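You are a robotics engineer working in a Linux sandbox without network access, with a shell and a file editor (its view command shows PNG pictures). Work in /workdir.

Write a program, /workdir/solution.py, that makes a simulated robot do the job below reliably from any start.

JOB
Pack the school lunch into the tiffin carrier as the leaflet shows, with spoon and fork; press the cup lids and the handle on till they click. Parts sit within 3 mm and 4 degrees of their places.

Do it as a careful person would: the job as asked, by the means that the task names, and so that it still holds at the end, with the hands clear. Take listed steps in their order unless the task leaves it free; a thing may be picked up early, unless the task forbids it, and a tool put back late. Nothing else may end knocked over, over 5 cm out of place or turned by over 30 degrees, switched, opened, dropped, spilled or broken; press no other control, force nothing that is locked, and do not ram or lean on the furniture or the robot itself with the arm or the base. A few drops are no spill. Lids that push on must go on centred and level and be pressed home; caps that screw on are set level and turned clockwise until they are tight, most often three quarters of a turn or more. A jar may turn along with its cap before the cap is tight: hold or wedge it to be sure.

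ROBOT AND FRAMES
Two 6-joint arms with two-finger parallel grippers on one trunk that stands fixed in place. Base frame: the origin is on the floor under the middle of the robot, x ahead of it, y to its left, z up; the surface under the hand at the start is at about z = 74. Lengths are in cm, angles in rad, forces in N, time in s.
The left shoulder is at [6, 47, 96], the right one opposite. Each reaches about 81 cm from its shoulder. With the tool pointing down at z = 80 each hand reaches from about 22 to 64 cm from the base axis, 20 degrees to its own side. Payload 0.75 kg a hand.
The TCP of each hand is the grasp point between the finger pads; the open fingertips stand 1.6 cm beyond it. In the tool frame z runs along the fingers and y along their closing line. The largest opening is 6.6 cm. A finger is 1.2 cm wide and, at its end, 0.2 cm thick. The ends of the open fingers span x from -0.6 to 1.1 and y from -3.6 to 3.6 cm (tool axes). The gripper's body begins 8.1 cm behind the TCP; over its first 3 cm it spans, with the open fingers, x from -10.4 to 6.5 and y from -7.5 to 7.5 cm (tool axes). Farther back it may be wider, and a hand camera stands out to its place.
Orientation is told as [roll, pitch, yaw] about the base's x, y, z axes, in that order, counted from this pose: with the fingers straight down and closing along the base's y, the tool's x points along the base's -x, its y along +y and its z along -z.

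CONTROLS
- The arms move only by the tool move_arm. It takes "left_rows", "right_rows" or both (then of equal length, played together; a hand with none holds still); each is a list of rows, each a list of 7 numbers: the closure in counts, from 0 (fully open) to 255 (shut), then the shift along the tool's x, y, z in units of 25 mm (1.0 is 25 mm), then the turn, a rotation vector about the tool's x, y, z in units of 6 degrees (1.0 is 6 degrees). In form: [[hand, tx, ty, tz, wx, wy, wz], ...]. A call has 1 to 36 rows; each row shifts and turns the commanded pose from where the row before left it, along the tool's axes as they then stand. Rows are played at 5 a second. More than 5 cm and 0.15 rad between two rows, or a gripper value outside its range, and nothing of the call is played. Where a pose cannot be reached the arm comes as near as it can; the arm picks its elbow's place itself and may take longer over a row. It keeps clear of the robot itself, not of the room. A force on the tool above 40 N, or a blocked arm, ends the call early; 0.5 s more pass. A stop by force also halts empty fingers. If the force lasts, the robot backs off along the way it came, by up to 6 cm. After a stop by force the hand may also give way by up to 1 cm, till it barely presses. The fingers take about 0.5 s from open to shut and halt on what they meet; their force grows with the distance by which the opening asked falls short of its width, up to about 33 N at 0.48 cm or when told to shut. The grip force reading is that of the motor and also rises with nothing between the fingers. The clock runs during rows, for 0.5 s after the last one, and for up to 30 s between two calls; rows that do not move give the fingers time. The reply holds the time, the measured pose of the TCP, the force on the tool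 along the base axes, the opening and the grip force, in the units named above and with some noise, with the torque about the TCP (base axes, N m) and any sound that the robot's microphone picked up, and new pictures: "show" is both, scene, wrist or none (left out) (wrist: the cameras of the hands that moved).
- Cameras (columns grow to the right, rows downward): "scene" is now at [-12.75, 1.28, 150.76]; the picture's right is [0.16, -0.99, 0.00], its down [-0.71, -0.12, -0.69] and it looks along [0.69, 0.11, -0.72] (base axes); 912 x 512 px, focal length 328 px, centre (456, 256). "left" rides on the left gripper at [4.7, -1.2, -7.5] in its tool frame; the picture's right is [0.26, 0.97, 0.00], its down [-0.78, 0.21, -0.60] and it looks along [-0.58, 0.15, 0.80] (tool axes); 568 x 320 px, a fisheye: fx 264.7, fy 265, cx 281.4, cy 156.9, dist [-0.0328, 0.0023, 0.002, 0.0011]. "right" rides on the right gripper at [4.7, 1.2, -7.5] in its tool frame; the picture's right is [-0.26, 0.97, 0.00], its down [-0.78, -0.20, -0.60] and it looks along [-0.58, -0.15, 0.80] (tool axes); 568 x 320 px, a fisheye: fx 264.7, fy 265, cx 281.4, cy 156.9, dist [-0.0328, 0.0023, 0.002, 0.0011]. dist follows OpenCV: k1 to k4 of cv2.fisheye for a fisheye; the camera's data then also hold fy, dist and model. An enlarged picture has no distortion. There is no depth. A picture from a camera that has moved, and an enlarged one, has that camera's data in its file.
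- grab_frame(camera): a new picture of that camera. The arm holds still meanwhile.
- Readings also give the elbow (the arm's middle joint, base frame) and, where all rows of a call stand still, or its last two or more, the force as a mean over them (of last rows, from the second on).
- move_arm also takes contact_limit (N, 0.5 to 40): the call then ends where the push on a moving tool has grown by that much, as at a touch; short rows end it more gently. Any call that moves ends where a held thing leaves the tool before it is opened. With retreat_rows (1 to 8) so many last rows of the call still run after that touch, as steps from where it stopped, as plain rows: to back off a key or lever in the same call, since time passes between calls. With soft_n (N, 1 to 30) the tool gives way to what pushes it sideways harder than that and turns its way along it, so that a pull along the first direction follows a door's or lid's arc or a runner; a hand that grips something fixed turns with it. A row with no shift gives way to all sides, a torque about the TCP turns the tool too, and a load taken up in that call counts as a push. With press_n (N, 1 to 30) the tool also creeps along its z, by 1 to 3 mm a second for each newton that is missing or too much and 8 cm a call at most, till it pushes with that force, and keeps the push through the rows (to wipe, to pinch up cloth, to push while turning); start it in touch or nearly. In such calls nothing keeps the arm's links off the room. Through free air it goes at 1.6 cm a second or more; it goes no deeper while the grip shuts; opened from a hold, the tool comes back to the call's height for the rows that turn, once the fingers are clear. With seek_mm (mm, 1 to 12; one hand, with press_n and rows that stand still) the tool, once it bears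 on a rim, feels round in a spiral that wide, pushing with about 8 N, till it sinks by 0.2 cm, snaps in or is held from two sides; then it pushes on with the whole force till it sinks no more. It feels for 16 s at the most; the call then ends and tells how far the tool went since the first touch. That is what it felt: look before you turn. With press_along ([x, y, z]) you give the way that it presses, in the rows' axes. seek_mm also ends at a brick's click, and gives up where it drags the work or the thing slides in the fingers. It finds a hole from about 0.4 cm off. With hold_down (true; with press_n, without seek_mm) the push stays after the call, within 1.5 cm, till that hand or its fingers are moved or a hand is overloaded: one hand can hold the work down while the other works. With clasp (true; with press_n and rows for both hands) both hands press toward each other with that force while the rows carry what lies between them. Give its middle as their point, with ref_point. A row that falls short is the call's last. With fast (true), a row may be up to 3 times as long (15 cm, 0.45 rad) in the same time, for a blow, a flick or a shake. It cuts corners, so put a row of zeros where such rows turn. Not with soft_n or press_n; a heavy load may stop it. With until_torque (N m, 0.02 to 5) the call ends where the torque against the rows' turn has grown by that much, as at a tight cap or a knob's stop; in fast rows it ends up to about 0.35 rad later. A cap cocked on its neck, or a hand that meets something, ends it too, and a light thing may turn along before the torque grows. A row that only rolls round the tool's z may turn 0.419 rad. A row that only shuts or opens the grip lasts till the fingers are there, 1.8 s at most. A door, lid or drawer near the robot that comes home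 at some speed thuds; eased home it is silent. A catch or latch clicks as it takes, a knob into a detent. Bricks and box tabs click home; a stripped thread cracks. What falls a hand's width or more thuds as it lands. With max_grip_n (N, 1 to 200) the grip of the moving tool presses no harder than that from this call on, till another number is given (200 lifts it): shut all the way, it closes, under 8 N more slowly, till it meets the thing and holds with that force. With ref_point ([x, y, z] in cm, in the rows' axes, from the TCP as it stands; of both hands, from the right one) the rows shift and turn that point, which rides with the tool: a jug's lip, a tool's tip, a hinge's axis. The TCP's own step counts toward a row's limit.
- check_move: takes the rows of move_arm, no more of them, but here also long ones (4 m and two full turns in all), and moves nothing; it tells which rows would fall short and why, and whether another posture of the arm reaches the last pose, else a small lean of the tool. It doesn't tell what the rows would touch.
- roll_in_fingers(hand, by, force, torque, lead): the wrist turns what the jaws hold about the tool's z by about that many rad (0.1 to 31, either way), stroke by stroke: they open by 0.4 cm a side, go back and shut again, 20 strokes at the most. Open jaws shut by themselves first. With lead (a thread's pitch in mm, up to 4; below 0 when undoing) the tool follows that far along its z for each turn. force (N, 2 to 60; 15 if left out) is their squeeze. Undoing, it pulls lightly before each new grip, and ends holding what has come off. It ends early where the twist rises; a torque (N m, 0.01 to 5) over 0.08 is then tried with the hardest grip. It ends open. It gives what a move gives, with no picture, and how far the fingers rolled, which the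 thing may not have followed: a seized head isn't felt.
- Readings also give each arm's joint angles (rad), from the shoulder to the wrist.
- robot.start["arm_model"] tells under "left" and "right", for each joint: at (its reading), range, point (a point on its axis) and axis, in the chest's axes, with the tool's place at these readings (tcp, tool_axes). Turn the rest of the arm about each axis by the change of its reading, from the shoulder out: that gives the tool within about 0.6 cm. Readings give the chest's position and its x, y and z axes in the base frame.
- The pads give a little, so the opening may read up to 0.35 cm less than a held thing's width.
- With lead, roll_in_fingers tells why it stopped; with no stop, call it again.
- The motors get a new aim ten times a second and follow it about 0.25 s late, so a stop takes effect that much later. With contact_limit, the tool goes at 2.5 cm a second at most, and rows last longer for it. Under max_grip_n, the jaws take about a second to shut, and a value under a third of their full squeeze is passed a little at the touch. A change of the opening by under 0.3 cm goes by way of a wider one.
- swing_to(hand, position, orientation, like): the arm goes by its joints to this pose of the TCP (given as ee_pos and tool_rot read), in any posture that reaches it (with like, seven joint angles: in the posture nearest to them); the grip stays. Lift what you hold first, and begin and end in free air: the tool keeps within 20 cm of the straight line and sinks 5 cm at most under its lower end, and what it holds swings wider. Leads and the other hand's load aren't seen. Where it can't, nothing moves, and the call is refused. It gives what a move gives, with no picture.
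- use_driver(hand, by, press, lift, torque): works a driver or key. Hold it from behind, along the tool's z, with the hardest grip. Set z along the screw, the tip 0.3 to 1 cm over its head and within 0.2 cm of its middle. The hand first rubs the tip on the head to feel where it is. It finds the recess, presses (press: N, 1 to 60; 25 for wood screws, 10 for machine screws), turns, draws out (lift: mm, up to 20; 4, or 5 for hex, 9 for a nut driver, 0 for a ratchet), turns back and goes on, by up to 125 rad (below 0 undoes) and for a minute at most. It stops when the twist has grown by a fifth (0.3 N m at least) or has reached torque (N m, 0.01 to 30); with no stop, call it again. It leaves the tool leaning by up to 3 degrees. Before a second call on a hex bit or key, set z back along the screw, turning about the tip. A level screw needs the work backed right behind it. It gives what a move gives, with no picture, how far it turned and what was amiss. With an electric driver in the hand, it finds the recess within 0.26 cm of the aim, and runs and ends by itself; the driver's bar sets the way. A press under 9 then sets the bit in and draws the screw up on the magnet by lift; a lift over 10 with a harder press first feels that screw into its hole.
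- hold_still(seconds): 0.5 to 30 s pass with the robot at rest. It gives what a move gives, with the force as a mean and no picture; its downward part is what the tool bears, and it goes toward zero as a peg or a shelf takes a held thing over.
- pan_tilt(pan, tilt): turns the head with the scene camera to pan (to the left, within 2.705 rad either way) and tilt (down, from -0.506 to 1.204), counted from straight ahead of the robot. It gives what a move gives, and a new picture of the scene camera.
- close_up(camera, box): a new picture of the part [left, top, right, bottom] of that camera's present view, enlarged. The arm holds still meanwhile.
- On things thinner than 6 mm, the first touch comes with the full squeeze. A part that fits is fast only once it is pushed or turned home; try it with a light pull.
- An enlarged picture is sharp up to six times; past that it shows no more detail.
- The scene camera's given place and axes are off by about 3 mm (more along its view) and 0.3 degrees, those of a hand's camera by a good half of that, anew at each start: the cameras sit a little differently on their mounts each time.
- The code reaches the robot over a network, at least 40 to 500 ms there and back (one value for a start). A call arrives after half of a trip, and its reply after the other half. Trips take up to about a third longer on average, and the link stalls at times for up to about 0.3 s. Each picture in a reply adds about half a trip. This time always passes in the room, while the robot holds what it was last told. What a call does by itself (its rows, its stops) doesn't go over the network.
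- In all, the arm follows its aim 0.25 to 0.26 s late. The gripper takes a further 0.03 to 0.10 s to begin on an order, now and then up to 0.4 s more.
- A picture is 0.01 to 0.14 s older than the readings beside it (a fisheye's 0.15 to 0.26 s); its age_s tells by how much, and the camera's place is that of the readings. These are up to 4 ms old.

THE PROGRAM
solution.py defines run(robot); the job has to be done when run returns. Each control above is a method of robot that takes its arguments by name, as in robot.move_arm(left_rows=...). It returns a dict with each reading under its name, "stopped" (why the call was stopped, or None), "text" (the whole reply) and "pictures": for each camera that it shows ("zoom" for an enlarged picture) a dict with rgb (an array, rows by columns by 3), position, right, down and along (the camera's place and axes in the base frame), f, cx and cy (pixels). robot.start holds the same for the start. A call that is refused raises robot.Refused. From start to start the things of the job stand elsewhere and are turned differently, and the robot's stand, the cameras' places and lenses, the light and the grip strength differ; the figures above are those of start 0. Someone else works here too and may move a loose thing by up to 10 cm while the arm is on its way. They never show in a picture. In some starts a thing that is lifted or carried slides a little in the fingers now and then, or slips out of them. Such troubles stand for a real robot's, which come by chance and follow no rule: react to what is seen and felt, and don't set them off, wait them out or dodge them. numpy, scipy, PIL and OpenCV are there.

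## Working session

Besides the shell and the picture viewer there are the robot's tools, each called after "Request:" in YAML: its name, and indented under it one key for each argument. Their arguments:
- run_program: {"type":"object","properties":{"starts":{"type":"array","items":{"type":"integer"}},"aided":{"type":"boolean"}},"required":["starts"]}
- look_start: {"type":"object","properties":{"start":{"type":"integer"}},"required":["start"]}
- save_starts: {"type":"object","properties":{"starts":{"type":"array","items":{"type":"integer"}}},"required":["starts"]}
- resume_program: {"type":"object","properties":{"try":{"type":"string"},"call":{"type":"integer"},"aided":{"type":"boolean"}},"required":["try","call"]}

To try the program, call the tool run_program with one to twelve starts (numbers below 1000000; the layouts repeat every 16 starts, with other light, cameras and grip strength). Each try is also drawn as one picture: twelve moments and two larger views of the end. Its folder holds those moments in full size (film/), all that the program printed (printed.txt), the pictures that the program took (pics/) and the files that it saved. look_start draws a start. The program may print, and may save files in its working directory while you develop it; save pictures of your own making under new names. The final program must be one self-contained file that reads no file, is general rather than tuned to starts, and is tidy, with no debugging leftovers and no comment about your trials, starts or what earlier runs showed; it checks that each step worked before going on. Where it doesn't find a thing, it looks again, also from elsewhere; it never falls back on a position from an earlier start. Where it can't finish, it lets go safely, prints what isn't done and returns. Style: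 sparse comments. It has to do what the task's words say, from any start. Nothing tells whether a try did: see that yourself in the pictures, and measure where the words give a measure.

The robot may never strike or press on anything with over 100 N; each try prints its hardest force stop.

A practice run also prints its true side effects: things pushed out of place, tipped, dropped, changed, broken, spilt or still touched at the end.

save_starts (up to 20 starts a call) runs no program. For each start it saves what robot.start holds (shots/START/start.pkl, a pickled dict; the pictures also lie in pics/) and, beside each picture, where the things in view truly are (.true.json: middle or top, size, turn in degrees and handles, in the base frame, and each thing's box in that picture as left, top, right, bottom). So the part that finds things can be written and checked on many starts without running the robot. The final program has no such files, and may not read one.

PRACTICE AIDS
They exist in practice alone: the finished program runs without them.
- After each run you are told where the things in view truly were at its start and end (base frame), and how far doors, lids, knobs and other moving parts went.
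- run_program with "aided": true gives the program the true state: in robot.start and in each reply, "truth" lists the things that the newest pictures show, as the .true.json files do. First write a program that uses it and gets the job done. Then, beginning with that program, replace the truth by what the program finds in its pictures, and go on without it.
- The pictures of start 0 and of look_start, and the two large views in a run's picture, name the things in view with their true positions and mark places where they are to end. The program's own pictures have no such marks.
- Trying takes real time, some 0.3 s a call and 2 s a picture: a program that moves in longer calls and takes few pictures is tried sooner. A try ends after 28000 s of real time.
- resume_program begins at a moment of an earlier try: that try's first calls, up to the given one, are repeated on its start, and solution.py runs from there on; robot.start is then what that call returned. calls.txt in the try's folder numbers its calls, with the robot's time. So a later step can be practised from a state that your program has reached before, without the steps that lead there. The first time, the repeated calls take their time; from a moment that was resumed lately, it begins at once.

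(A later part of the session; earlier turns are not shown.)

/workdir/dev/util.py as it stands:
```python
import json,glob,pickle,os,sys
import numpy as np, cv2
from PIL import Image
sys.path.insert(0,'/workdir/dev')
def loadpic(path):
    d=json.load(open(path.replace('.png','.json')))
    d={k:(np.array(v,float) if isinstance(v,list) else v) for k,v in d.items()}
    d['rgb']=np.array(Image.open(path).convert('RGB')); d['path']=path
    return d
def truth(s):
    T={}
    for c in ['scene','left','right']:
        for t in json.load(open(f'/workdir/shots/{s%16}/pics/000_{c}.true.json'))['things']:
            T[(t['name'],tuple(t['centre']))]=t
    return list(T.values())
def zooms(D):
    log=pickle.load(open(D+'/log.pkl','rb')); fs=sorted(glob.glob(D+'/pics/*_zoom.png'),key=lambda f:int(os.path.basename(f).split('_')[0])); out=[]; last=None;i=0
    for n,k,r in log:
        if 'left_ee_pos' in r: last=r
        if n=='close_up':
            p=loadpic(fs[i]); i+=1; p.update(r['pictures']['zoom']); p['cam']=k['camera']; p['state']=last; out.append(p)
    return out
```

```bash
cd /workdir; sed -n 1,330p src/h_job.py
```

```text
# ---------------------------------------------------------------- handling

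PARKED = {"left": (30, 46, 112), "right": (30, -35, 105)}
# Poses from which a hand's camera sees the table: place, yaw, and lean about the base's y and x.
LOOKOUTS = {"left": [(27, 45, 100, -0.5, -0.6, -0.1), (54, 32, 99, 1.8, 0.6, -0.4), (54, 29, 102, 1.7, -0.6, -0.3),
                     (47, 19, 100, 1.2, 0.6, 0.3), (44, 26, 99, -1.6, -0.4, -0.4), (45, 43, 100, -2.0, 0.6, -0.5),
                     (44, 15, 100, -2.0, 0.5, 0.4), (27, 9, 100, -0.3, -0.5, 0.4)],
            "right": [(32, -9, 99, 0.1, -0.5, 0.2), (48, -14, 103, -0.3, 0.6, 0.5), (36, -14, 100, 1.4, 0.0, 0.5),
                      (30, 2, 102, 2.3, -0.6, 0.1), (31, -13, 100, 1.8, 0.6, -0.4), (28, -20, 100, 2.5, -0.4, -0.3)]}
# Offsets at which a part that lands on a rim feels for its opening.
FEELERS = (0, 0), (0, 0), (0.15, 0), (-0.15, 0), (0, 0.18), (0, -0.18), (0.17, 0.17), (-0.17, -0.17), (0.17, -0.17), (-0.17, 0.17)
GRIP_SPREAD = np.array([0.15, 0.1, 0.15, 0.012, 0.02, 0.012])
STACKED = Entry(1.2, ((0, 5), (0, -5)), 0.6, follows=0.3)
STOOD = Entry(4.6, (), 3.0, (0, 0.6, 1.2))
PUSHES = 8, 14, 20, 26, 32
# A grip that lets a spoon or fork turn in the fingers as its slot guides it.
LIGHT = 5
# The farthest from the left shoulder that the frame can be packed.
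HANDY = 58.5


class Hands:
    """Taking things and putting them down."""

    def __init__(self, robot):
        self.link = Link(robot)
        self.arms = self.left, self.right = Arm(self.link, "left"), Arm(self.link, "right")
        self.world = World(self.link, self.arms)

    def travel(self, arm, T, gap=None):
        """Takes the hand through free air to a pose; empty fingers go to the gap where they have room for that."""
        goal, space = arm.joints(T, 0.12), Space(self.world, arm)
        if goal is None:
            raise Trouble(f"the {arm.side} arm can't reach where it should go")
        if gap is not None and min(space.room(goal, width) for width in np.linspace(arm.gap, gap, 4)[:3]) < 0:
            self.park(arm)
            arm.open(gap)
            gap = None
        route = next(filter(None, (space.route(goal, arm.gap, margin) for margin in (1.4, 0.6, 0.2))), None)
        if not route:
            raise Trouble(f"there is no free way for the {arm.side} arm")
        arm.way_out = []
        arm.follow(route[0], np.clip(1.5 * route[1], 0.8, 3.5))
        arm.nudge = np.eye(4)
        if gap is not None:
            arm.open(gap)

    def park(self, arm):
        T = flat(*PARKED[arm.side]) @ DOWN
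        if np.linalg.norm(arm.pose()[:3, 3] - T[:3, 3]) > 6:
            self.travel(arm, T)

    def lookouts(self, arm):
        """Takes the hand to each of its lookouts that is free."""
        if arm is self.left and self.world.open_tin() and self.overlook(arm, self.world.open_tin()):
            yield
        for x, y, z, yaw, pitch, roll in LOOKOUTS[arm.side]:
            T = flat(x, y, z, yaw) @ turn(1, pitch) @ turn(0, roll) @ DOWN
            if arm.joints(T) is not None and Space(self.world, arm).room(arm.joints(T), arm.gap) > 2:
                self.travel(arm, T)
                yield

    def pointing(self, arm, thing, back, gap, leans):
        """The handiest pose in which the fingers point down at a thing from this far back; None if there is none."""
        space, top = Space(self.world, arm, [thing]), level(thing.pose) @ shift(z=thing.shape.height)
        tools = [top @ turn(2, np.radians(yaw)) @ turn(1, lean) @ DOWN @ shift(-0.27, 0, -TIP - back) for yaw in AROUND for lean in leans]
        marks = [space.ease([(T, gap), (T @ shift(z=-2), gap)]) - 4 * T[2, 2] + 0.1 * T[:3, 0] @ arm.pose()[:3, 0] for T in tools]
        return tools[np.argmax(marks)] if max(marks) > NO else None

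    def overlook(self, arm, thing):
        """Takes the open hand to where its camera has a clear view of a thing, if it can."""
        T = self.pointing(arm, thing, 5.5, FULL_GAP, (0, 0.25, -0.25, 0.5, -0.5))
        if T is not None:
            self.travel(arm, T, FULL_GAP)
        return T is not None

    def take(self, arm, thing, hold, lift=CRUISE):
        world = self.world
        world.snags.append(thing.pose @ hold.tool)
        self.travel(arm, hold.approach(thing.pose)[0], hold.wide)
        if world.refresh(arm, [world.hand(arm), world.scene()]) or thing.lost:
            raise Trouble("something has been moved")
        aloft, near, _ = hold.approach(thing.pose)
        arm.way_out, arm.hold = [aloft], hold
        if np.linalg.norm(untwist(inv(arm.pose()) @ near)[:3]) > 0.5:
            arm.move(near)
        views, group = world.close_views(arm, thing), world.standing(thing)
        world.fit(arm, views, [group], 0.2)
        if group.shows() and not still_there(views, group, world.things):
            group.undo()
            thing.lost = True
            raise Trouble(f"the {thing.kind} is not where it was")
        _, near, on = hold.approach(thing.pose)
        arm.way_out.append(near)
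        arm.settle(near, close=0.15, height=0.4, lean=0.03, yaw=0.03)
        arm.move(on, 1.0, False)
        if arm.miss(on)[2] < -0.6:
            raise Trouble(f"the fingers met something at the {thing.kind}")
        arm.settle(on, close=0.12, height=0.12, lean=0.025, yaw=0.025, tries=3)
        if lift < CRUISE and arm.miss(on)[2] < -0.28:
            raise Trouble(f"the fingers met something at the {thing.kind}")
        if thing.kind in CUTLERY and thing.lies():
            arm.move(shift(z=-0.35) @ on, 0.5, False)
        arm.shut(hold.grip.force)
        if not -0.55 < arm.gap - hold.width < 0.35:
            raise Trouble(f"the {thing.kind} is not between the fingers")
        arm.load, arm.grip, thing.packed = thing, inv(arm.pose()) @ thing.pose, False
        arm.grip[1, 3] = inv(hold.tool)[1, 3]
        arm.way_out = [shift(z=lift) @ on]
        arm.move(arm.way_out[0])
        self.sight(arm)
        world.snags.pop()

    def sight(self, arm, about=(), reach=0.5):
        """Measures how the load sits in the fingers, and where the things about it are."""
        world, load = self.world, arm.load
        world.loads()
        views = world.close_views(arm, load)
        doubtful = []
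        for doubt, reach in ((1, reach), (4, 0.7), (8, 1.4)):
            held = Loose([load], GRIP_SPREAD * (doubt if load in doubtful else 1), arm.pose())
            groups = [world.standing(thing, 0.12 * (doubt if thing in doubtful else 1)) for thing in about]
            if load.kind in CUTLERY:
                held = Loose([load], np.r_[[held.spread[0]] * 3, [held.spread[4]] * 2, 0.002], load.pose @ shift(z=arm.hold.grip.z))
            world.fit(arm, views, [held, *groups], reach)
            doubtful = [group.things[0] for group in (held, *groups)
                        if group.support < 0.5 and group.shows() or np.abs(group.errors / group.spread).max() > 2.5]
            if not doubtful:
                return
        for group in groups:
            if group.support < 0.35 and group.shows():
                group.undo()
                group.things[0].lost = True
                raise Trouble(f"the {group.things[0].kind} is not where it was")
        if held.support < 0.25:
            raise Slipped(f"the {load.kind} is not in the fingers")

    def bring(self, arm, pose, point=(0, 0, 0), **limits):
        """Takes the load straight to a pose, with care for where its `point` is."""
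        T = arm.carrying(pose)
        if np.abs(arm.miss(T)[:3]).max() > 0.3:
            arm.move(T, 1.0)
        arm.settle(T, apply(arm.grip, point), **limits)

    def way_in(self, arm, place):
        arm.hold = arm.hold.as_found(arm.grip, 0.08 if place.entry.drops[0] else 0.3)
        return next(filter(None, (place.best(Space(self.world, arm, give=give), arm.hold)[1] for give in (0, 0.15))), None)

    def keep_clear(self, arm, pose):
        """Makes sure that the hand still has room with its load at this pose, if that has slid."""
        planned, arm.hold = arm.hold, arm.hold.as_found(arm.grip)
        if arm.hold is not planned and Space(self.world, arm, give=0.2).room(arm.joints(arm.carrying(pose)), arm.gap) < 0:
            raise Trouble(f"the {arm.load.kind} has slid in the fingers")

    def footing(self, place):
        """The things by which a place is found."""
        things = place.frame, place.frame is self.world.frame() and self.world.open_tin(), place.base and place.base.thing
        return [thing for thing in dict.fromkeys(things) if thing and thing is not place.thing]

    def put(self, arm, place, way):
        world, thing, entry = self.world, arm.load, place.entry
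        about, place.astray = self.footing(place), np.zeros(2)
        if not place.near:
            self.travel(arm, arm.carrying(place.way(*way)[0]))
            if not about and world.refresh(arm, [world.hand(arm), world.scene()]):
                raise Trouble("something has been moved")
            self.sight(arm, about)
            self.keep_clear(arm, place.way(*way)[-1])
            for pose in place.way(*way)[:-1]:
                self.bring(arm, pose, close=0.12, height=0.25)
        arm.way_out = [arm.carrying(place.way(*way)[-2])]
        if not any(self.lower(arm, place, way, about, aside) for aside in FEELERS[:6 if entry == STACKED else None]):
            if entry != STACKED:
                raise Trouble(f"the {thing.kind} does not go into its place")
            # It may sit otherwise in the fingers than it seems: it is set down as it is, to be looked at and taken anew.
            arm.move(arm.carrying(place.way(*way)[-1] @ shift(z=0.3)), 0.5, False)
        if entry.clicks:
            arm.shut(200)
            self.push(arm, thing, arm.grip[:3, 3])
        world.loads()
        thing.packed, arm.load = place.frame is world.frame(), None
        thing.pose = level(place.way(*way)[-1]) @ shift(z=-way[2])
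        arm.way_out = [arm.pose(arm.goal) @ shift(z=-arm.hold.back)]
        arm.open(arm.gap + arm.hold.grip.loose + 0.2)
        arm.move(arm.way_out.pop(), 1.0)

    def lower(self, arm, place, way, about, aside):
        """Lowers the load into its place; lifts it again and tells so if it lands on a rim."""
        entry, aside = place.entry, aside - place.astray

        def pose(z):
            return shift(*place.pose[:3, :3] @ (*aside, z)) @ place.way(*way[:2], 0)[-1]

        def descend(z, speed):
            T = arm.carrying(pose(z))
            arm.move(T, speed, False)
            return z - arm.miss(T, arm.grip[:3, 3])[2]

        hover = min(entry.rise, max(entry.guide + 0.35, way[2] + 0.7))
        if about:
            self.bring(arm, pose(hover), close=0.15, height=0.25)
            self.sight(arm, about, 0.25)
            self.keep_clear(arm, pose(way[2]))
        if entry.guide:
            self.bring(arm, pose(hover), close=0.07, yaw=0.012 if entry.guide > 1 else 0.025)
        if entry.guide > 1:
            reached = descend(entry.guide - 0.9, 0.4)
            self.sight(arm, about, 0.4)
            _, height, lean, _ = place.error(arm.load)
            if entry.clicks and reached > entry.guide - 0.45:
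                place.touch(arm.load, self.world.whole.eye)
            if max(reached, height) > entry.guide - 0.45 or lean > 0.06:
                arm.move(shift(z=1.4) @ arm.pose(arm.goal))
                return False
        if arm.load.kind in CUTLERY:
            arm.shut(LIGHT)
            if any(descend(z, 0.5) > max(z + 0.6, 1.5) for z in np.arange(entry.guide - 2, way[2] + 0.5, -1)):
                arm.move(arm.carrying(pose(hover)), 0.7)
                arm.shut(arm.hold.grip.force)
                return False
        if about and not entry.guide:
            self.bring(arm, pose(way[2] + 0.05), close=0.08, height=0.12, yaw=0.025, tries=6 if way[2] > 0.5 else 3)
        elif descend(way[2] - 0.25 * (not way[2]), 0.5) > 0.6 * entry.guide > 0:
            arm.move(arm.carrying(pose(hover)))
            return False
        return True

    def push(self, arm, thing, point):
        """Pushes down, harder and harder, till the thing clicks home."""
        for arm.push, arm.push_point in itertools.product(PUSHES, [point]):
            if self.link.clicked:
                break
            arm.send([arm.command(arm.goal)])
        arm.push = 0
        arm.send([arm.command(arm.goal)])
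        thing.clicked = self.link.clicked

    def press(self, arm, thing):
        """Presses a thing home with the fingertips."""
        T = self.pointing(arm, thing, 0, 0, (0, -0.2, 0.2))
        if T is None:
            raise Trouble(f"the {thing.kind} can't be reached to press it")
        self.travel(arm, shift(z=3) @ T, 0)
        arm.way_out = [shift(z=3) @ T]
        arm.move(shift(z=0.5) @ T)
        arm.settle(shift(z=0.5) @ T, (0.27, 0, TIP))
        self.link.clicked = False
        arm.move(shift(z=-0.3) @ T, 0.4, False)
        self.push(arm, thing, (0.27, 0, TIP))
        arm.move(arm.way_out.pop())

    def free_places(self, thing, turned=True):
        """Free places on the table, the handiest first; for a spoon or fork, the free slots of the stand."""
        world, shape, chosen = self.world, thing.shape, []
        others = [other for other in world.things if other is not thing]
        if thing.kind in CUTLERY:
            slots = [Place(thing.kind, offset, stand, entry=STOOD) for stand in world.all("stand") for offset in SLOTS]
            return [slot for slot in slots if all(apart(slot.pose, piece.pose) > 2 for piece in others if piece.kind in CUTLERY)]
        taken = cKDTree(np.vstack([world.clutter] + [other.dots() for other in others])[:, :2])
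        spots = np.stack(np.meshgrid(np.arange(30, 62.0), np.arange(-8, 58.0), TABLE + 0.4), -1).reshape(-1, 3)
        for other in others:
            spots = spots[other.shape.hull.distance(apply(inv(other.pose), spots)) > 0]
        reach, moved, to_frame = (np.linalg.norm((spots - point)[:, :2], axis=1)
                                  for point in (self.left.shoulder, thing.pose[:3, 3], world.frame().pose[:3, 3]))
        costs = 0.25 * np.maximum(reach - 48, 0) + 0.05 * moved
        costs += 99 * (reach > HANDY - 2) if thing.kind == "frame" else 0.5 * np.maximum(16 - to_frame, 0)
        footprint, options = np.unique((shape.dots * [2, 2, 0]).round(), axis=0) / 2, []
        for yaw in np.arange(0, 2 * np.pi / shape.turns, np.pi / 4) if shape.turns and turned else [yaw_of(thing.pose)]:
            dots = (spots[:, None] + apply(turn(2, yaw), footprint))[..., :2]
            room = np.min([taken.query(dots, distance_upper_bound=4)[0], dots[..., 0] - 26, world.wall - dots[..., 1]], axis=(0, 2))
            options += [(cost - min(free, 4), yaw, *spot[:2]) for cost, free, spot in zip(costs, room, spots) if free > 1.2 and cost < 9]
        for _, yaw, x, y in sorted(options):
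            if all(np.hypot(x - other[1], y - other[2]) > 4 or yaw != other[0] for other in chosen):
                chosen.append((yaw, x, y))
        # A handle that was taken on its side is let go on the edge of its plate, and rights itself.
        tilt = shift(z=0.5) @ turn(0, 0.35) if thing.lies() else np.eye(4)
        return [Place(thing.kind, flat(x, y, yaw=yaw) @ tilt) for yaw, x, y in chosen[:30]]

    def set_down(self, arm):
        for place in self.free_places(arm.load):
            way = self.way_in(arm, place)
            if way:
                return self.put(arm, place, way)
        raise GiveUp(f"there is no room to set the {arm.load.kind} down")

    def takers(self, thing, stack=(), give=0.0, least=NO):
        """The spaces of the arms that can get at a thing."""
        spaces = (Space(self.world, arm, [thing], stack, give) for arm in self.arms)
        return [space for space in spaces if choose_hold(space, thing)[0] > least]

    def relay(self, thing, place=None, direct=NO, stack=()):
        """Sets a thing down where the left hand can take it to its place past the stack, and tells whether it did so:
        not if there is no way with a better mark than the direct one. A thing with no place isn't turned."""
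        best, marks, later = (direct,), {}, Space(self.world, self.left, [thing], stack)
        takers = self.takers(thing) or self.takers(thing, give=0.3)
        for tried, stop in enumerate(self.free_places(thing, bool(place)) if takers else []):
            stop.yaws = stop.yaws if place else [0]
            onward = choose_hold(later, thing, place, stop.pose, marks=marks)[0] if place else -0.2 * tried
            for space in takers if onward > best[0] else []:
                mark, hold = choose_hold(space, thing, stop)
                best = max(best, (mark + onward, space.arm, hold, stop), key=first)
            if tried >= (9 if thing.shape.turns else 2) and best[0] > NO:
                break
        if best[0] == direct:
            return False
        _, arm, hold, stop = best
        if arm is self.right:
            self.park(self.left)
        self.take(arm, thing, hold)
        way = self.way_in(arm, stop)
        if not way:
            raise Trouble(f"the {thing.kind} sits badly in the fingers")
        self.put(arm, stop, way)
        self.park(self.right)
        return True

    def back_off(self, arm, slipped):
        """Gets the hand out of a tight spot, and gives up a load that is gone."""
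        arm.push = 0
        if arm.load and (slipped or arm.gap < arm.hold.width - 0.7):
            self.world.loads()
            arm.load.lost, arm.load = True, None
        if arm.way_out and not arm.load and arm.hold:
            arm.open(max(arm.gap, arm.hold.width + arm.hold.grip.loose))
        while arm.way_out:
            arm.move(arm.way_out.pop(), 1.0, False)
        arm.anchor()
```

```bash
cd /workdir; sed -n 331,600p src/h_job.py
```

```text
# ---------------------------------------------------------------- the job

CAPPED = Entry(3.2, (), 0.9, follows=1, clicks=True)
DROPPED = Entry(5.5, drops=(0.6, 0.8, 1.0, 1.2, 1.5, 1.8))
SLOTTED = {out: Entry(6.6, ((1.8 * out, 0), (0.7 * out, 3), (0.7 * out, -3)), 5.0, (0, 0.6, 1.2, 2.0)) for out in (-1, 1)}
# What goes on what and where in the frame, in the leaflet's order; the frame's x runs through its posts.
LEAFLET = [("noodle tin", None, (0, 0, 0.4), STACKED),
           *(("egg", "noodle tin", (0, y, 3.2), Entry(3.3, drops=(0, 0.3))) for y in (2.5, -2.5)),
           ("plain tin", "noodle tin", (0, 0, 5.4), STACKED),
           *((cup, "plain tin", (x, 0, 6.2), Entry(5.5)) for cup, x in (("sauce cup", 2.73), ("stew cup", -2.73))),
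           *(("cup lid", cup, (x, 0, 6.2 + CAP_SEAT), CAPPED) for cup, x in (("sauce cup", 2.73), ("stew cup", -2.73))),
           ("divided tin", "plain tin", (0, 0, 10.4), STACKED),
           *(("fritter", "divided tin", (x, y, 11.2), DROPPED) for y in (2.18, -2.18) for x in (2.18, -2.18)),
           ("lid", "divided tin", (0, 0, 15.4), STACKED),
           ("handle", "lid", (0, 0, SHOULDER), Entry(2.7, (), 1.42, follows=0, clicks=True)),
           *((piece, None, (out * POCKET, 0, 8.5), SLOTTED[out]) for piece, out in (("spoon", -1), ("fork", 1)))]
TRIES = 10
POOR = -1.9


class Job(Hands):
    def __init__(self, robot):
        super().__init__(robot)
        self.places = []
        for kind, base, offset, entry in LEAFLET:
            base = next((place for place in self.places if place.kind == base), None)
            self.places.append(Place(kind, shift(*offset), None, base, entry))

    def begin(self):
        """Finds the things, and measures the errors of the arms and cameras on them."""
        world = self.world
        for arm in self.arms[::-1]:
            arm.swing(arm.joints(flat(*PARKED[arm.side]) @ DOWN))
        world.turn_head()
        views = [world.scene()]
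        world.survey(views)
        for focus in itertools.product((36, 58), (-5, 22, 48), [TABLE]):
            if any(map(world.lacking, COUNTS)):
                world.survey([world.scene(np.array(focus), 4)])
        world.map_room()
        for arm in self.arms[::-1]:
            own = [world.hand(arm, calibrated=False) for _ in self.lookouts(arm)]
            calibrate_roughly(arm, own, world.things)
            views += own
            self.park(self.right)
        adjust(views, [world.standing(thing, 1.0) for thing in world.things], cameras=[world.head, *self.arms], reach=0.8)
        for view in views[1:]:
            world.survey([view])
        missing = [kind for kind in COUNTS if world.lacking(kind) and kind != "tray"]
        if missing:
            raise GiveUp(f"I can't find: {', '.join(missing)}")
        world.sort_cutlery(views)
        world.map_room()
        frame = world.frame()
        frame.pose = flat(*frame.pose[:3, 3], wrap(yaw_of(frame.pose) + np.pi / 4, np.pi) - np.pi / 4)
        for place in self.places:
            place.frame = frame

    def search(self):
        """Looks for the lost things: from the head, then from the hands."""
        world = self.world

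        def look(views):
            return all([world.find_again(thing, views) for thing in world.things if thing.lost])
        if not any(thing.lost for thing in world.things) or look([world.scene()]):
            return
        for arm in self.arms:
            self.park(arm)
        if look([world.scene()]) or look([world.scene(apply(world.frame().pose, UP * 8), 4)]):
            return
        for arm in self.arms:
            if any(look([world.hand(arm)]) for _ in self.lookouts(arm)):
                return self.park(self.right)
            self.park(arm)
        needed = [thing.kind for thing in world.things if thing.lost and thing.kind not in ("tray", "stand")]
        if needed:
            raise GiveUp(f"I can't find: {', '.join(needed)}")
        for thing in world.things:
            thing.lost = False

    def make_way(self):
        """Fetches a frame that stands too far off, or a thing that the stack would shut in; tells whether it moved one."""
        frame, seen = self.world.frame(), set()
        if not self.world.riders(frame) and apart(frame.pose, shift(*self.left.shoulder)) > HANDY and self.relay(frame):
            return True
        for i, place in enumerate(self.places):
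            stack = [Thing(lower.kind, lower.pose).dots() for lower in self.places[:i] if lower.entry == STACKED and not lower.filled]
            for thing in self.world.all(place.kind):
                if stack and thing not in seen and apart(thing.pose, frame.pose) < 20:
                    seen.add(thing)
                    if not self.takers(thing, stack, least=-1.2) and self.relay(thing, place, stack=stack):
                        return True
        return False

    def fill(self, place):
        world, arm, goal = self.world, self.left, place
        if arm.load and arm.load is not place.thing:
            self.set_down(arm)
        if place.entry == STACKED and not place.thing and place.tries < TRIES / 2 and self.make_way():
            return
        if not arm.load:
            used = [other.thing for other in self.places if other is not place]
            things = [place.thing] if place.thing else [thing for thing in world.all(place.kind) if thing not in used]
            afresh = place.kind == "handle" and (things[0].lies() or things[0].pose[2, 3] > TABLE + 5)
            if afresh and self.relay(things[0], place):
                return
            goal = place.thing and place.close_by(place.thing) or place
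            lift = CRUISE if goal is place else goal.entry.rise
            for give in (0, 0.13)[:2 if goal is not place or place.kind in CUTLERY else 1]:
                marks = {}
                mark, hold, thing = max(((*choose_hold(Space(world, arm, [thing], give=give), thing, goal, None, lift, marks), thing)
                                         for thing in things), key=first)
                if hold:
                    break
            if not hold and goal is not place:
                print(f"The {place.kind} may be a little off, and the fingers can't get at it.")
                place.filled = thing.packed = True
                return
            if thing.kind == "fritter" and world.bed(thing) == ON_RIM and self.relay(thing, place):
                return
            if goal is place and (not hold or mark < POOR and thing.kind not in CUTLERY) and self.relay(thing, place, mark):
                return
            if not hold:
                raise GiveUp(f"the {thing.kind} is out of reach")
            self.take(arm, thing, hold, lift)
            place.thing = thing
        way = self.way_in(arm, goal) or goal is not place and (goal.yaws[0], (), 0.3)
        if not way:
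            return self.set_down(arm)
        self.link.clicked = False
        self.put(arm, goal, way)
        place.filled, place.checked = True, False
        if place.entry.clicks:
            self.fasten(arm, place)
        self.inspect(arm, place)

    def fasten(self, arm, place):
        """Sees to it that a part has clicked home; a cup and its lid are one thing from then on."""
        thing, place.filled = place.thing, False
        if not thing.clicked:
            self.measure(arm, [place])
            if thing.lost or place.error(thing)[0] > 0.4:
                raise Trouble(f"the {place.kind} is not on its seat")
            self.press(arm, thing)
        if not thing.clicked:
            self.measure(arm, [place])
            _, height, lean, _ = place.error(thing)
            if thing.lost or height > 0.2 or lean > 0.05:
                raise Trouble(f"the {place.kind} has not clicked")
            print(f"The {place.kind} is pressed home, though no click was heard.")
        place.filled = True
        if place.kind == "cup lid":
            cup = place.base.thing
            cup.kind, cup.shape = "closed cup", SHAPES["closed cup"]
            self.world.things.remove(thing)

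    def measure(self, arm, places):
        """Fits the parts in these places anew; gives the places whose parts are off or don't show clearly."""
        world, things = self.world, [place.thing for place in places]
        for place, thing in zip(places, things):
            thing.pose = flat(*thing.pose[:2, 3], place.pose[2, 3], yaw_of(thing.pose))
        groups = [seated(place.thing, place.entry) for place in places]
        views = world.close_views(arm, things[0])
        world.fit(arm, views, [world.standing(thing, 0.12) for thing in self.footing(places[0])] + groups, 0.5)
        doubtful = []
        for place, thing, group in zip(places, things, groups):
            clear = group.shows() and group.support > 0.5
            if not clear:
                group.undo()
            coloured = thing.kind in PATCHES and patch_share(views, thing.kind, thing.pose, set(world.things) - {thing}) > 0.45
            thing.lost = group.shows() and group.support < 0.38 and not coloured
            if thing.lost or not place.holds(thing) or not clear and place is places[0]:
                doubtful.append(place)
        return doubtful

    def inspect(self, arm, place):
        """Measures the part just placed and its neighbours in the open tin; what is off is to be placed again."""
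        place = place.base if place.kind == "cup lid" else place
        places = [place] + [other for other in self.places if other.filled and other is not place
                            and not other.entry.guide and other.base is place.base and not place.entry.guide]
        if self.measure(arm, places) and self.overlook(arm, place.thing if place.entry.guide else place.base.thing):
            self.measure(arm, places)
        for other in places:
            thing = other.thing
            other.filled = not thing.lost and (other.holds(thing) or thing.clicked)
            thing.packed = other.filled
            if other.filled:
                thing.pose = flat(*thing.pose[:2, 3], other.pose[2, 3], yaw_of(thing.pose))
                other.checked = True

    def attempt(self, step, *arguments):
        try:
            self.search()
            step(*arguments)
        except (Trouble, ValueError) as trouble:
            print(f"Trying again: {trouble}.")
            self.recover(trouble)

    def recover(self, trouble):
        for _ in range(3):
            try:
                for arm in self.arms:
                    self.back_off(arm, isinstance(trouble, Slipped))
                if self.right.load:
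                    self.set_down(self.right)
                return self.park(self.right)
            except (Trouble, ValueError) as more:
                trouble = more

    def next_place(self):
        return next((place for place in self.places if not place.filled), None)

    def pack(self, place):
        place.tries += 1
        if place.tries > TRIES:
            raise GiveUp(f"the {place.kind} does not get to its place")
        self.attempt(self.fill, place)

    def finish(self):
        for arm in self.arms:
            try:
                if arm.load:
                    self.set_down(arm)
                self.park(arm)
            except (Trouble, GiveUp) as why:
                print(f"The {arm.side} hand is not clear: {why}.")


def run(robot):
    job = Job(robot)
    try:
        job.begin()
        while job.next_place():
            job.pack(job.next_place())
    except (Trouble, GiveUp) as why:
        print(f"Stopping: {why}.")
    job.finish()
    left = [place.kind for place in job.places if not place.filled]
    print(f"Not packed: {', '.join(left)}." if left else "The lunch is packed.")
```

```bash
cd /workdir; cat dev/lib.py; cat dev/harness.py; cat build.py; ls dev | tr '\n' ' '
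```

```text
import glob,sys,os,pickle,time,json
sys.path.insert(0,'/workdir/dev')
for _f in sorted(glob.glob('/workdir/src/*.py')): exec(compile(open(_f).read(),_f,'exec'))
from util import loadpic,truth,zooms
from PIL import Image
np.set_printoptions(linewidth=200,suppress=True,precision=2)
def show(view,things,others=(),k=1,crop=None):
    im=np.clip(cv2.cvtColor(view.hsv,cv2.COLOR_HSV2RGB)*255,0,255).astype(np.uint8); im=cv2.resize(im,None,fx=k,fy=k,interpolation=cv2.INTER_CUBIC)
    allp=[]
    for t in things:
        m=view.outline(t,[*things,*others])
        if len(m)==0: continue
        P,u,n=view.normals(t.pose,m); o,s=view.peaks(u,n,m[:,9:],3); ok=((s>.2)&(abs(o)<np.maximum(1.1,.06*view.f/view.depth(P))[:,None])).any(1); allp.append(u)
        for p,g in zip((u+.5)*k-.5,ok): im[int(p[1]+.5):int(p[1]+.5)+1+(k>1.9),int(p[0]+.5):int(p[0]+.5)+1+(k>1.9)]=(0,255,0) if g else (255,0,255)
    if crop and allp:
        u=np.vstack(allp)*k; a=np.maximum(u.min(0)-crop,0).astype(int); b=(u.max(0)+crop).astype(int); im=im[a[1]:b[1],a[0]:b[0]]
    return im
def sheet(ims,path='/workdir/pics/a.png',W=1600):
    rows=[[]]
    for im in ims:
        if sum(i.shape[1]+4 for i in rows[-1])+im.shape[1]>W and rows[-1]: rows.append([])
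        rows[-1].append(im)
    R=[np.hstack([np.pad(i,((0,max(j.shape[0] for j in r)-i.shape[0]),(0,4),(0,0))) for i in r]) for r in rows]
    w=max(i.shape[1] for i in R); Image.fromarray(np.vstack([np.pad(i,((0,4),(0,w-i.shape[1]),(0,0))) for i in R])).save(path)
KIND={'tiffin carrier frame':'frame','tiffin carrier lid':'lid','boiled egg half':'egg','sweet rice fritter':'fritter','tiffin spoon':'spoon','tiffin fork':'fork','carrier handle':'handle'}
def true_things(s):
    out=[]
    for t in truth(s):
        k=KIND.get(t['name'],t['name'])
        if k not in SHAPES: continue
        c=t['centre']; z=t['foot_top_z'][0] if t['tilt']<4 else c[2]-SHAPES[k].height/2
        out.append(Thing(k,flat(c[0],c[1],z,np.radians(t['yaw']))))
    return out
def Head(): return Camera([0.35, 0.35, 0.6, 0.006, 0.006, 0.006])
class FakeRobot:
    class Refused(Exception): pass
    def __init__(s,start): s.start=start
def restore(path):
    class U(pickle.Unpickler):
        def persistent_load(s,p):
            if p[0]=='solid': o=Solid.__new__(Solid); o.planes,o.corners=p[1:]; return o
            return SHAPES[p[1]] if p[0]=='shape' else globals()[p[1]](*p[2]) if p[0]=='tuple' else globals()[p[1]]
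    return U(open(path,'rb')).load()
def rundir(run): return glob.glob('/workdir/runs/%s'%run+'*'*('_' not in run))[0]
def ck(run,n): return restore(rundir(run)+'/ck_%s.pkl'%n)[0]
@functools.lru_cache(None)
def picfiles(run):
    log=pickle.load(open(rundir(run)+'/log.pkl','rb')); cs=[e[0] for e in log if e[1] in('close_up','grab_frame','pan_tilt')]
    fs=sorted(glob.glob(rundir(run)+'/pics/*.png'),key=lambda f:int(os.path.basename(f).split('_')[0])); return dict(zip(cs[::-1],fs[::-1]))
def picture(run,call):
    f=picfiles(run)[call]; p=loadpic(f); return straightened(p) if 'dist' in p else p
def fitcase(run,n):
    """views, groups and things just before the fit at call n"""
    d=restore(rundir(run)+'/f%04d.pkl'%n); d['views']=[View(picture(run,v['call']),v['owner'],v['state'],v['blockers']) for v in d['views']]; return d
def fmt(T): x=untwist(T); return '[%.2f %.2f %.2f | %.1f %.1f %.1f]'%(*x[:3],*np.degrees(x[3:]))
def draw_solid(im,view,solid,pose,k=1):
    for planes in solid.planes:
        P=solid.corners[np.abs((planes[:,:3]@solid.corners.T+planes[:,3:]).max(0))<2e-3]
        cv2.polylines(im,[cv2.convexHull(np.int32((view.project(apply(pose,P))+.5)*k))],True,(0,255,255),1)
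    return im
def plan_view(world,k=6,extra=()):
    im=np.full((70*k,135*k,3),255,np.uint8); px=lambda p:(int((90-p[1])*k),int((90-p[0])*k))
    for x in range(20,91,10): cv2.line(im,px((x,90)),px((x,-45)),(220,220,220)); cv2.putText(im,str(x),px((x,90)),0,.4,(0,0,0))
    for y in range(-40,91,10): cv2.line(im,px((90,y)),px((20,y)),(220,220,220)); cv2.putText(im,str(y),px((21,y)),0,.4,(0,0,0))
    c=world.clutter
    for p in c[np.argsort(c[:,2])]: h=min(1,(p[2]-74)/30); cv2.circle(im,px(p),k//2,(int(255*h),int(200*(1-h)),int(255*(1-h))),-1)
    for t in world.things:
        for p in t.dots(): cv2.circle(im,px(p),0,(0,0,0),-1)
    return im
def played(run,job,call,side='left'):
    """commanded tool poses (true frame) of a call, rebuilt backwards from its final reading"""
    log=pickle.load(open(rundir(run)+'/log.pkl','rb')); e=[e for e in log if e[0]==call][0]; arm=job.arms[side=='right']
    job.link.now=e[3]; T=arm.read_pose(); out=[]
    for row in e[2][side+'_rows'][::-1]:
        out.append(arm.solve(T)); T=T@inv(twist(np.array(row[1:])*np.repeat([2.5,np.radians(6)],3)))
    return [arm.solve(T)]+out[::-1]
def logof(run): return pickle.load(open(rundir(run)+'/log.pkl','rb'))
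def begin_views(run):
    n=min(int(f.split('_')[-1][:-4]) for f in glob.glob(rundir(run)+'/ck_*')); J=ck(run,n); W=J.world; V=[]; now=J.link.now
    for c,name,k,r in logof(run):
        if c>n: break
        if 'left_ee_pos' in r: J.link.now=r
        if name=='pan_tilt': pass
        elif name=='close_up' and not V: V.append(W.scene_view(picture(run,c)))
        elif name=='grab_frame':
            a=J.arms[k['camera']=='right']; V.append(View(picture(run,c),a,a.read_joints(),[(a.solid(pieces=3),inv(a.eye()))]))
    J.link.now=now
    return J,V


# ================================================================ development harness
import json, os, pickle, time, traceback, sys, builtins
from PIL import Image
np.set_printoptions(linewidth=200, suppress=True, precision=2)
CFG = json.load(open('/workdir/dev/cfg.json'))
class D: n=0; t=0; pic=0; job=None; log=[]; truth={}; f=None; base=0; ck=0
def say(*a):
    D.f.write('%4d %6.1f ' % (D.n, D.t) + ' '.join(str(x) for x in a) + '\n'); D.f.flush()
def print(*a): say('PRINT',*a); builtins.print(*a)
class Rec:
    def __init__(s, robot): s.r=robot; s.start=robot.start; s.Refused=robot.Refused
    def __getattr__(s, name):
        def f(**k):
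            r=getattr(s.r,name)(**k); D.n+=1; D.t=r.get('t',D.t)
            D.log.append((D.n,name,k,{a:b for a,b in r.items() if a not in('pictures','truth')}))
            if r.get('truth'): D.truth=r['truth']
            odd=[l for l in r['text'].splitlines() if not l.startswith(('t:','left_','right_','chest','head pan','left joints','right joints')) and 'times; it has' not in l and l.strip() and l!='taken']
            if r.get('stopped') or odd: say('REPLY',name,r.get('stopped'),' / '.join(odd)[:400])
            return r
        return f
def fmt(T): x=untwist(T); return '[%.2f %.2f %.2f | %.1f %.1f %.1f]'%(*x[:3],*np.degrees(x[3:]))
def overlay(view,things,others,margin=45):
    im=np.clip(cv2.cvtColor(view.hsv,cv2.COLOR_HSV2RGB)*255,0,255).astype(np.uint8); allp=[]
    for t in things:
        m=view.outline(t,others)
        if len(m)==0: continue
        P,u,n=view.normals(t.pose,m); o,s=view.peaks(u,n,m[:,9:],3); ok=((s>.2)&(abs(o)<np.maximum(1.1,.06*view.f/view.depth(P))[:,None])).any(1); allp.append(u)
        for p,g in zip(u,ok): im[int(p[1]+.5),int(p[0]+.5):int(p[0]+.5)+2]=(0,255,0) if g else (255,0,255)
    if allp and view.size[0]>900:
        u=np.vstack(allp); a=max(int(u[:,0].min())-margin,0); im=im[:,a:int(u[:,0].max())+margin]
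    return np.pad(im,((0,max(0,512-im.shape[0])),(0,0),(0,0)))[:512]
def wrap_method(cls,name,before=None,after=None):
    old=getattr(cls,name)
    def new(self,*a,**k):
        c=before(self,*a,**k) if before else None
        r=old(self,*a,**k)
        if after: after(self,r,c,*a,**k)
        return r
    setattr(cls,name,new)
class P(pickle.Pickler):
    def persistent_id(s,o):
        if isinstance(o,Shape): return ('shape',[k for k,v in SHAPES.items() if v is o][0])
        if isinstance(o,Solid): return ('solid',o.planes,o.corners)
        if isinstance(o,(Grip,Entry)): return ('tuple',type(o).__name__,tuple(o))
        if isinstance(o,type) and o.__name__ in globals() and globals()[o.__name__] is o and o.__module__==Job.__module__: return ('cls',o.__name__)
def _prefit(w,arm,views,groups,*a,**k):
    if CFG.get('dump',1):
        P(open('f%04d.pkl'%D.n,'wb'),protocol=1).dump(dict(side=arm.side,views=[dict(call=v.call,state=v.state,blockers=v.blockers,owner=v.owner) for v in views],groups=groups,things=w.things,a=a,truth=D.truth,tool=arm.pose()))
def _fit(w,r,c,arm,views,groups,*a,**k):
    D.pic+=1; name='f%04d'%D.n
    Image.fromarray(np.hstack([overlay(v,[t for g in groups for t in g.things],w.things) for v in views])).save(name+'.jpg',quality=88)
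    G=groups if len(groups)<7 else [g for g in groups if g.count>=25 and (g.support<.45 or np.abs(g.errors[:2]).max()>.25)]
    say('  fit',name,'cam',fmt(twist(views[0].owner.errors)),*['%s %.2f/%d %s'%(g.things[0].kind,g.support,g.count,fmt(twist(g.errors))) for g in G])
wrap_method(World,'fit',_prefit,_fit)
wrap_method(View,'__init__',lambda v,*a,**k:setattr(v,'call',D.n))
def _settle(arm,r,n0,T,point=(0,0,0),**k):
    m=arm.miss(T,point); say('  settle',r,D.n-n0,'[%.2f %.2f %.2f | %.1f %.1f %.1f]'%(*m[:3],*np.degrees(m[3:])))
wrap_method(Arm,'settle',lambda *a,**k:D.n,_settle)
def _move(arm,r,c,T,*a,**k):
    m=arm.miss(T); say('  move z%.1f'%(T[2,3]-TABLE),'[%.2f %.2f %.2f | %.1f %.1f %.1f]'%(*m[:3],*np.degrees(m[3:])),'F',arm.reading('force'))
wrap_method(Arm,'move',None,_move)
wrap_method(Arm,'send',None,lambda arm,r,c,*a,**k:arm.push and say('  push',arm.push,arm.pose()[:3,3],'F',arm.reading('force'),'gap',arm.gap))
wrap_method(Arm,'shut',None,lambda arm,r,c,*a:say('  shut',arm.gap,arm.reading('finger_force')))
wrap_method(Hands,'take',lambda j,arm,t,h,*a:say('TAKE',arm.side,t.kind,t.pose[:3,3],'lean %.0f w %.1f/%.1f'%(np.degrees(np.pi-lean_of(h.tool)),h.width,h.wide)),lambda j,r,c,arm,t,h,*a:say('  grip off',fmt(arm.grip@h.tool),'gap',arm.gap))
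wrap_method(Hands,'put',lambda j,arm,p,w:say('PUT',arm.load.kind,p.pose[:3,3],'way %.2f'%w[0],w[1],w[2]))
wrap_method(Hands,'lower',None,lambda j,r,c,arm,p,w,ab,aside:say('  lower',r,aside))
def _drop(j,arm,p,w):
    k=arm.load.kind
    if k in CFG.get('drop',{}).get(D.lay,()) and k not in D.dropped and p.frame:
        D.dropped.append(k); goal=arm.joints(arm.carrying(p.way(*w)[0]),.12); route=Space(j.world,arm).route(goal,arm.gap,.6)[0]
        rng=np.random.default_rng(int(abs(p.pose[0,3])*1e4)); arm.way_out=[]; arm.follow(route[:max(1,int(len(route)*rng.uniform(.2,.6)))],3); arm.open(arm.gap+1.5); arm.send([],rest=5)
        say('DROP',k,arm.pose()[:3,3]); raise Slipped('dropped on purpose')
D.dropped=[]
wrap_method(Hands,'put',_drop)
def _inspect(j,r,c,arm,p):
    say('PLACED',p.kind,p.filled,'try',p.tries)
def _err(pl,r,c,t):
    if sys._getframe(2).f_code.co_name in('holds','lower') and sys._getframe(3).f_code.co_name!='inspect': say('  error',t.kind,(inv(pl.pose)@t.pose)[:3,3],'aside %.2f h %.2f lean %.1f yaw %.1f'%(*r[:2],*np.degrees(r[2:])))
wrap_method(Place,'error',None,_err)
wrap_method(Job,'inspect',None,_inspect)
wrap_method(World,'find_again',lambda w,t,v:t.pose,lambda w,r,c,t,v:say('FIND',t.kind,r,c[:3,3],'->',t.pose[:3,3]))
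TN={'tiffin carrier frame':'frame','tiffin carrier lid':'lid','boiled egg half':'egg','sweet rice fritter':'fritter','tiffin spoon':'spoon','tiffin fork':'fork','carrier handle':'handle'}
def tell_truth(job):
    if not D.truth: return
    T=D.truth; F=[t for t in T if 'frame' in t['name']]
    if not F: return
    f=job.world.frame(); F=F[0]; y0=yaw_of(f.pose); y=y0+wrap(np.radians(F['yaw'])-y0,np.pi); Q=inv(flat(*F['centre'][:2],TABLE,y)); o=['frame %s yaw %.1f tilt %.1f mine %s %.1f'%(F['centre'],F['yaw'],F['tilt'],f.pose[:2,3],np.degrees(y0))]
    T=sorted([t for t in T if t is not F and np.hypot(*apply(Q,t['centre'])[:2])<9],key=lambda t:-t['centre'][2])
    for t in T[:6]:
        o.append('%s %s z%s yaw %.0f tilt %.0f'%(TN.get(t['name'],t['name']),apply(Q,t['centre'])[:2],np.array(t['foot_top_z'])-TABLE,np.degrees(wrap(np.radians(t['yaw'])-y)),t['tilt']))
    say('TRUTH',' | '.join(o))
def checkpoint(job):
    tell_truth(job)
    rob,w=job.link.robot,job.world; job.link.robot=None; now=job.link.now; job.link.now={k:v for k,v in now.items() if k!='pictures'}
    keep=w.whole.hsv,w.whole.lab,w.whole.filled; w.whole.hsv=w.whole.lab=w.whole.filled=None
    P(open('ck_%d.pkl'%D.n,'wb'),protocol=1).dump((job,D.n)); job.link.robot=rob; job.link.now=now; w.whole.hsv,w.whole.lab,w.whole.filled=keep
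    pickle.dump(D.log,open('log.pkl','wb'))
    say('CHECKPOINT',D.n,'done',sum(p.filled for p in job.places),'cpu %.0f'%time.process_time(),time.strftime('%H:%M'),'MB',__import__('resource').getrusage(0).ru_maxrss//1024)
def restore(path):
    class U(pickle.Unpickler):
        def persistent_load(s,p):
            if p[0]=='solid': o=Solid.__new__(Solid); o.planes,o.corners=p[1:]; return o
            return SHAPES[p[1]] if p[0]=='shape' else globals()[p[1]](*p[2]) if p[0]=='tuple' else globals()[p[1]]
    return U(open(path,'rb')).load()
def _begin(j,r,c):
    for a in j.arms: say('calib',a.side,np.degrees(a.errors[:6]),a.errors[6:9],a.errors[12:15])
    say('wall %.1f'%j.world.wall,' '.join('%s(%.1f,%.1f,%.0f)'%(t.kind,*t.pose[:2,3],np.degrees(yaw_of(t.pose))) for t in j.world.things))
wrap_method(Job,'begin',None,_begin)
wrap_method(World,'survey',None,lambda w,r,c,v:(any(map(w.lacking,COUNTS)) or D.n<8) and say('survey lacking',[k for k in COUNTS if w.lacking(k)],'cpu %.0f'%time.process_time(),' '.join('%s %.2f'%(t.kind[:4],t.score) for t in w.things)))
def run(robot):
    D.f=open('log.txt','w'); rec=Rec(robot); job=None; D.lay=str([t['centre'][0] for t in robot.start.get('truth',[]) if t['name']=='noodle tin'][:1])[1:-1]; say('lay',D.lay)
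    try:
        try:
            if CFG.get('resume') and robot.start['t']>0:
                job,D.n=restore(CFG['resume']); job.link.robot=rec; job.link.now=robot.start
                if CFG.get('script'): exec(open(CFG['script']).read(),{**globals(),'job':job})
            else:
                job=Job(rec); job.begin()
                job.places=[p for p in job.places if p.kind not in CFG.get('skip',())]
                checkpoint(job)
            while job.next_place() and job.places.index(job.next_place())<CFG.get('stop',99) and time.process_time()<CFG.get('cpu',1500):
                job.pack(job.next_place()); checkpoint(job)
        except (Trouble,GiveUp) as why: print('Stopping:',why)
        if CFG.get('stop',99)>90: job.finish()
        print('left:',[p.kind for p in job.places if not p.filled])
        if D.truth and CFG.get('skip'): say('ALL',' | '.join('%s %s t%.0f'%(TN.get(t['name'],t['name']),t['centre'],t['tilt']) for t in D.truth if TN.get(t['name']) in('spoon','fork','handle')))
        if D.truth: job.world.scene(apply(job.world.frame().pose,UP*10),3); tell_truth(job)
    except BaseException:
        say(traceback.format_exc()[-1500:]); builtins.print(traceback.format_exc()[-300:])
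    pickle.dump(D.log,open('log.pkl','wb'))
import glob,sys,json
src=''.join(open(f).read() for f in sorted(glob.glob('/workdir/src/*.py')))
if sys.argv[1:2]!=['final']:
    src+=open('/workdir/dev/harness.py').read()
    json.dump(eval('dict(%s)'%','.join(sys.argv[1:])),open('/workdir/dev/cfg.json','w'))
open('/workdir/solution.py','w').write(src); compile(src,'s','exec')
audit.py cal2.pkl cal6.pkl calb2.pkl calb6.pkl calc6.pkl cfg.json e1.py e2.py ed.py exp1.py harness.py hull.py jl.py leaf.png leafmos.png lib.py meas.py o1.txt o2.txt probe_base.py rec.py s1.py s2.py s_regrip.py t1.py t10.py t11.py t12.py t13.py t14.py t15.py t16.py t17.py t18.py t19.py t2.py t20.py t21.py t22.py t23.py t24.py t25.py t26.py t27.py t28.py t29.py t3.py t30.py t31.py t32.py t33.py t34.py t35.py t36.py t37.py t38.py t4.py t40.py t41.py t42.py t43.py t44.py t45.py t46.py t5.py t50.py t51.py t52.py t53.py t54.py t55.py t56.py t57.py t58.py t59.py t6.py t60.py t61.py t62.py t63.py t64.py t65.py t66.py t67.py t68.py t69.py t7.py t70.py t71.py t72.py t8.py t80.py t81.py t82.py t83.py t84.py t85.py t86.py t87.py t88.py t89.py t9.py t90.py t91.py t92.py t93.py t94.py util.py vis0.py 
```

```bash
cd /workdir; cat dev/t82.py dev/t83.py dev/t21.py; grep -l begin_views dev/*.py
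```

```text
from t21 import *
for s in map(int,sys.argv[1:]):
    J=job_for(s); W=J.world; L=J.left; o=[]
    for P in J.places[:-2]:
        c=[t for t in W.all(P.kind) if not t.packed]
        if not c: c=[Thing(P.kind,np.eye(4))]; W.things+=c
        t=c[0]; t.pose=P.pose; t.packed=True; P.thing=t
    sp,fo=W.all('spoon'),W.all('fork')
    if not(sp and fo): print(s,'not in view'); continue
    sp,fo=sp[0],fo[0]; d=sp.pose[:2,3]-fo.pose[:2,3]; mid=(sp.pose[:2,3]+fo.pose[:2,3])/2
    st=Thing('stand',flat(*mid,TABLE,np.arctan2(d[1],d[0])-np.pi/2)); W.things.append(st)
    sp.pose,fo.pose=st.pose@SLOTS[0],st.pose@SLOTS[1]
    for P,t in zip(J.places[-2:],(sp,fo)):
        home=t.pose; r=[]
        for away in (0,1.0):
            t.pose=shift(*away*unit(home[:3,3]-L.shoulder)*[1,1,0])@home
            for give in (0,.13):
                m,h=choose_hold(Space(W,L,[t],give=give),t,P)
                if h: break
            r.append('%.1f g%.2f l%.0f w%.1f'%(m,give,np.degrees(np.pi-lean_of(h.tool)),h.width) if h else 'NONE')
        o.append('%s d%.1f %s'%(t.kind,apart(home,shift(*L.shoulder)),' / '.join(r))); t.pose=P.pose; t.packed=True
    print(s,'frame',W.frame().pose[:2,3],'%.0f'%np.degrees(yaw_of(W.frame().pose)),' | '.join(o),flush=True)
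from lib import *
J=ck('025_start14',512); W=J.world; t=W.all('handle')[0]
log={e[0]:e for e in logof('025_start14')}
for c in (513,515,516):
    n=max(k for k in log if k<=c and 'left_ee_pos' in log[k][3]); J.link.now=log[n][3]
    v=W.scene_view(picture('025_start14',c)); home=t.pose; t0=time.time(); t.lost=True
    print(c,W.find_again(t,[v]),t.middle(),fmt(t.pose),'%.1fs'%(time.time()-t0)); 
    if c==515: sheet([show(v,[t],k=2,crop=60)]); keep=t.pose
    t.pose=home
t.pose=keep
for a in J.arms: q=a.joints(flat(*PARKED[a.side])@DOWN); a.goal=q; a.read_joints=(lambda q=q:q)
J.take=lambda arm,thing,hold,*a:print('take',arm.side,hold.grip,np.degrees(np.pi-lean_of(thing.pose@hold.tool)),hold.wide) or setattr(J,'h',hold)
J.way_in=lambda arm,stop:stop.best(Space(W,arm,[t]),J.h)[1]
J.put=lambda arm,stop,way:print('put',fmt(stop.pose),way)
J.park=lambda a:0
t0=time.time(); print(choose_hold(Space(W,J.left,[t]),t,J.places[-3]),time.time()-t0)
print(J.relay(t,J.places[-3]),time.time()-t0)
# planner dry run on true layouts
from lib import *
def job_for(s):
    J=Job(FakeRobot(pickle.load(open(f'/workdir/shots/{s}/start.pkl','rb')))); W=J.world
    for a in J.arms:
        q=a.joints(flat(*PARKED[a.side])@DOWN); a.goal=q; a.read_joints=(lambda q=q:q)
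    W.things=true_things(s); f=W.frame(); y=wrap(yaw_of(f.pose)+np.pi/4,np.pi)-np.pi/4; f.pose=flat(*f.pose[:3,3],y)
    yy,zz=np.meshgrid(np.arange(0,46,1.5),np.arange(0,28,1.5)); D=np.c_[73.4-yy.ravel()*.14+zz.ravel()*.5,yy.ravel(),74+zz.ravel()]
    xx,zz=np.meshgrid(np.arange(26,80,1.5),np.arange(0,33,1.5)); W.clutter=D; W.wall=69. if s==5 else 64.2
    for p in J.places: p.frame=f
    return J
if __name__=='__main__':
  for s in map(int,sys.argv[1:]):
    J=job_for(s); W=J.world; L=J.left; o=[]; t0=time.time()
    si=J.shut_in(); o.append('shut:%s'%(si and si[0].kind))
    for P in J.places:
        k=P.kind; c=[t for t in W.all(k) if not t.packed]
        if not c: c=[Thing(k,flat(*J.free_spots(Thing(k,flat(36,12)))[0]))]; W.things+=c
        t=c[0]; S=Space(W,L,[t]); m,h=choose_hold(S,t,P); tag=''
        if h is None:
            tag='R'+('l' if choose_hold(S,t)[1] else 'r' if choose_hold(Space(W,J.right,[t]),t)[1] else '!!!')
            m,h=max((choose_hold(S,t,P,flat(*J.free_spots(t)[0],t.pose[2,3],y)) for y in (0,1.57)),key=first)
        if h is None: o.append(k[:3]+' NONE')
        else:
            b=P.best(S,h); o.append('%s%s %.1f l%.0f'%(k[:3],tag,m,np.degrees(np.pi-lean_of(h.tool)))+(' d%.1f'%b[1][2] if b[1][2] else '')+(' w%.1f'%h.width if k in('egg','spoon','fork','fritter') else ''))
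        t.pose=P.pose; t.packed=True; P.thing=t
    print(s,'%.0fs'%(time.time()-t0),' | '.join(o),flush=True)
dev/lib.py
dev/t55.py
dev/t58.py
dev/t59.py
dev/t60.py
```

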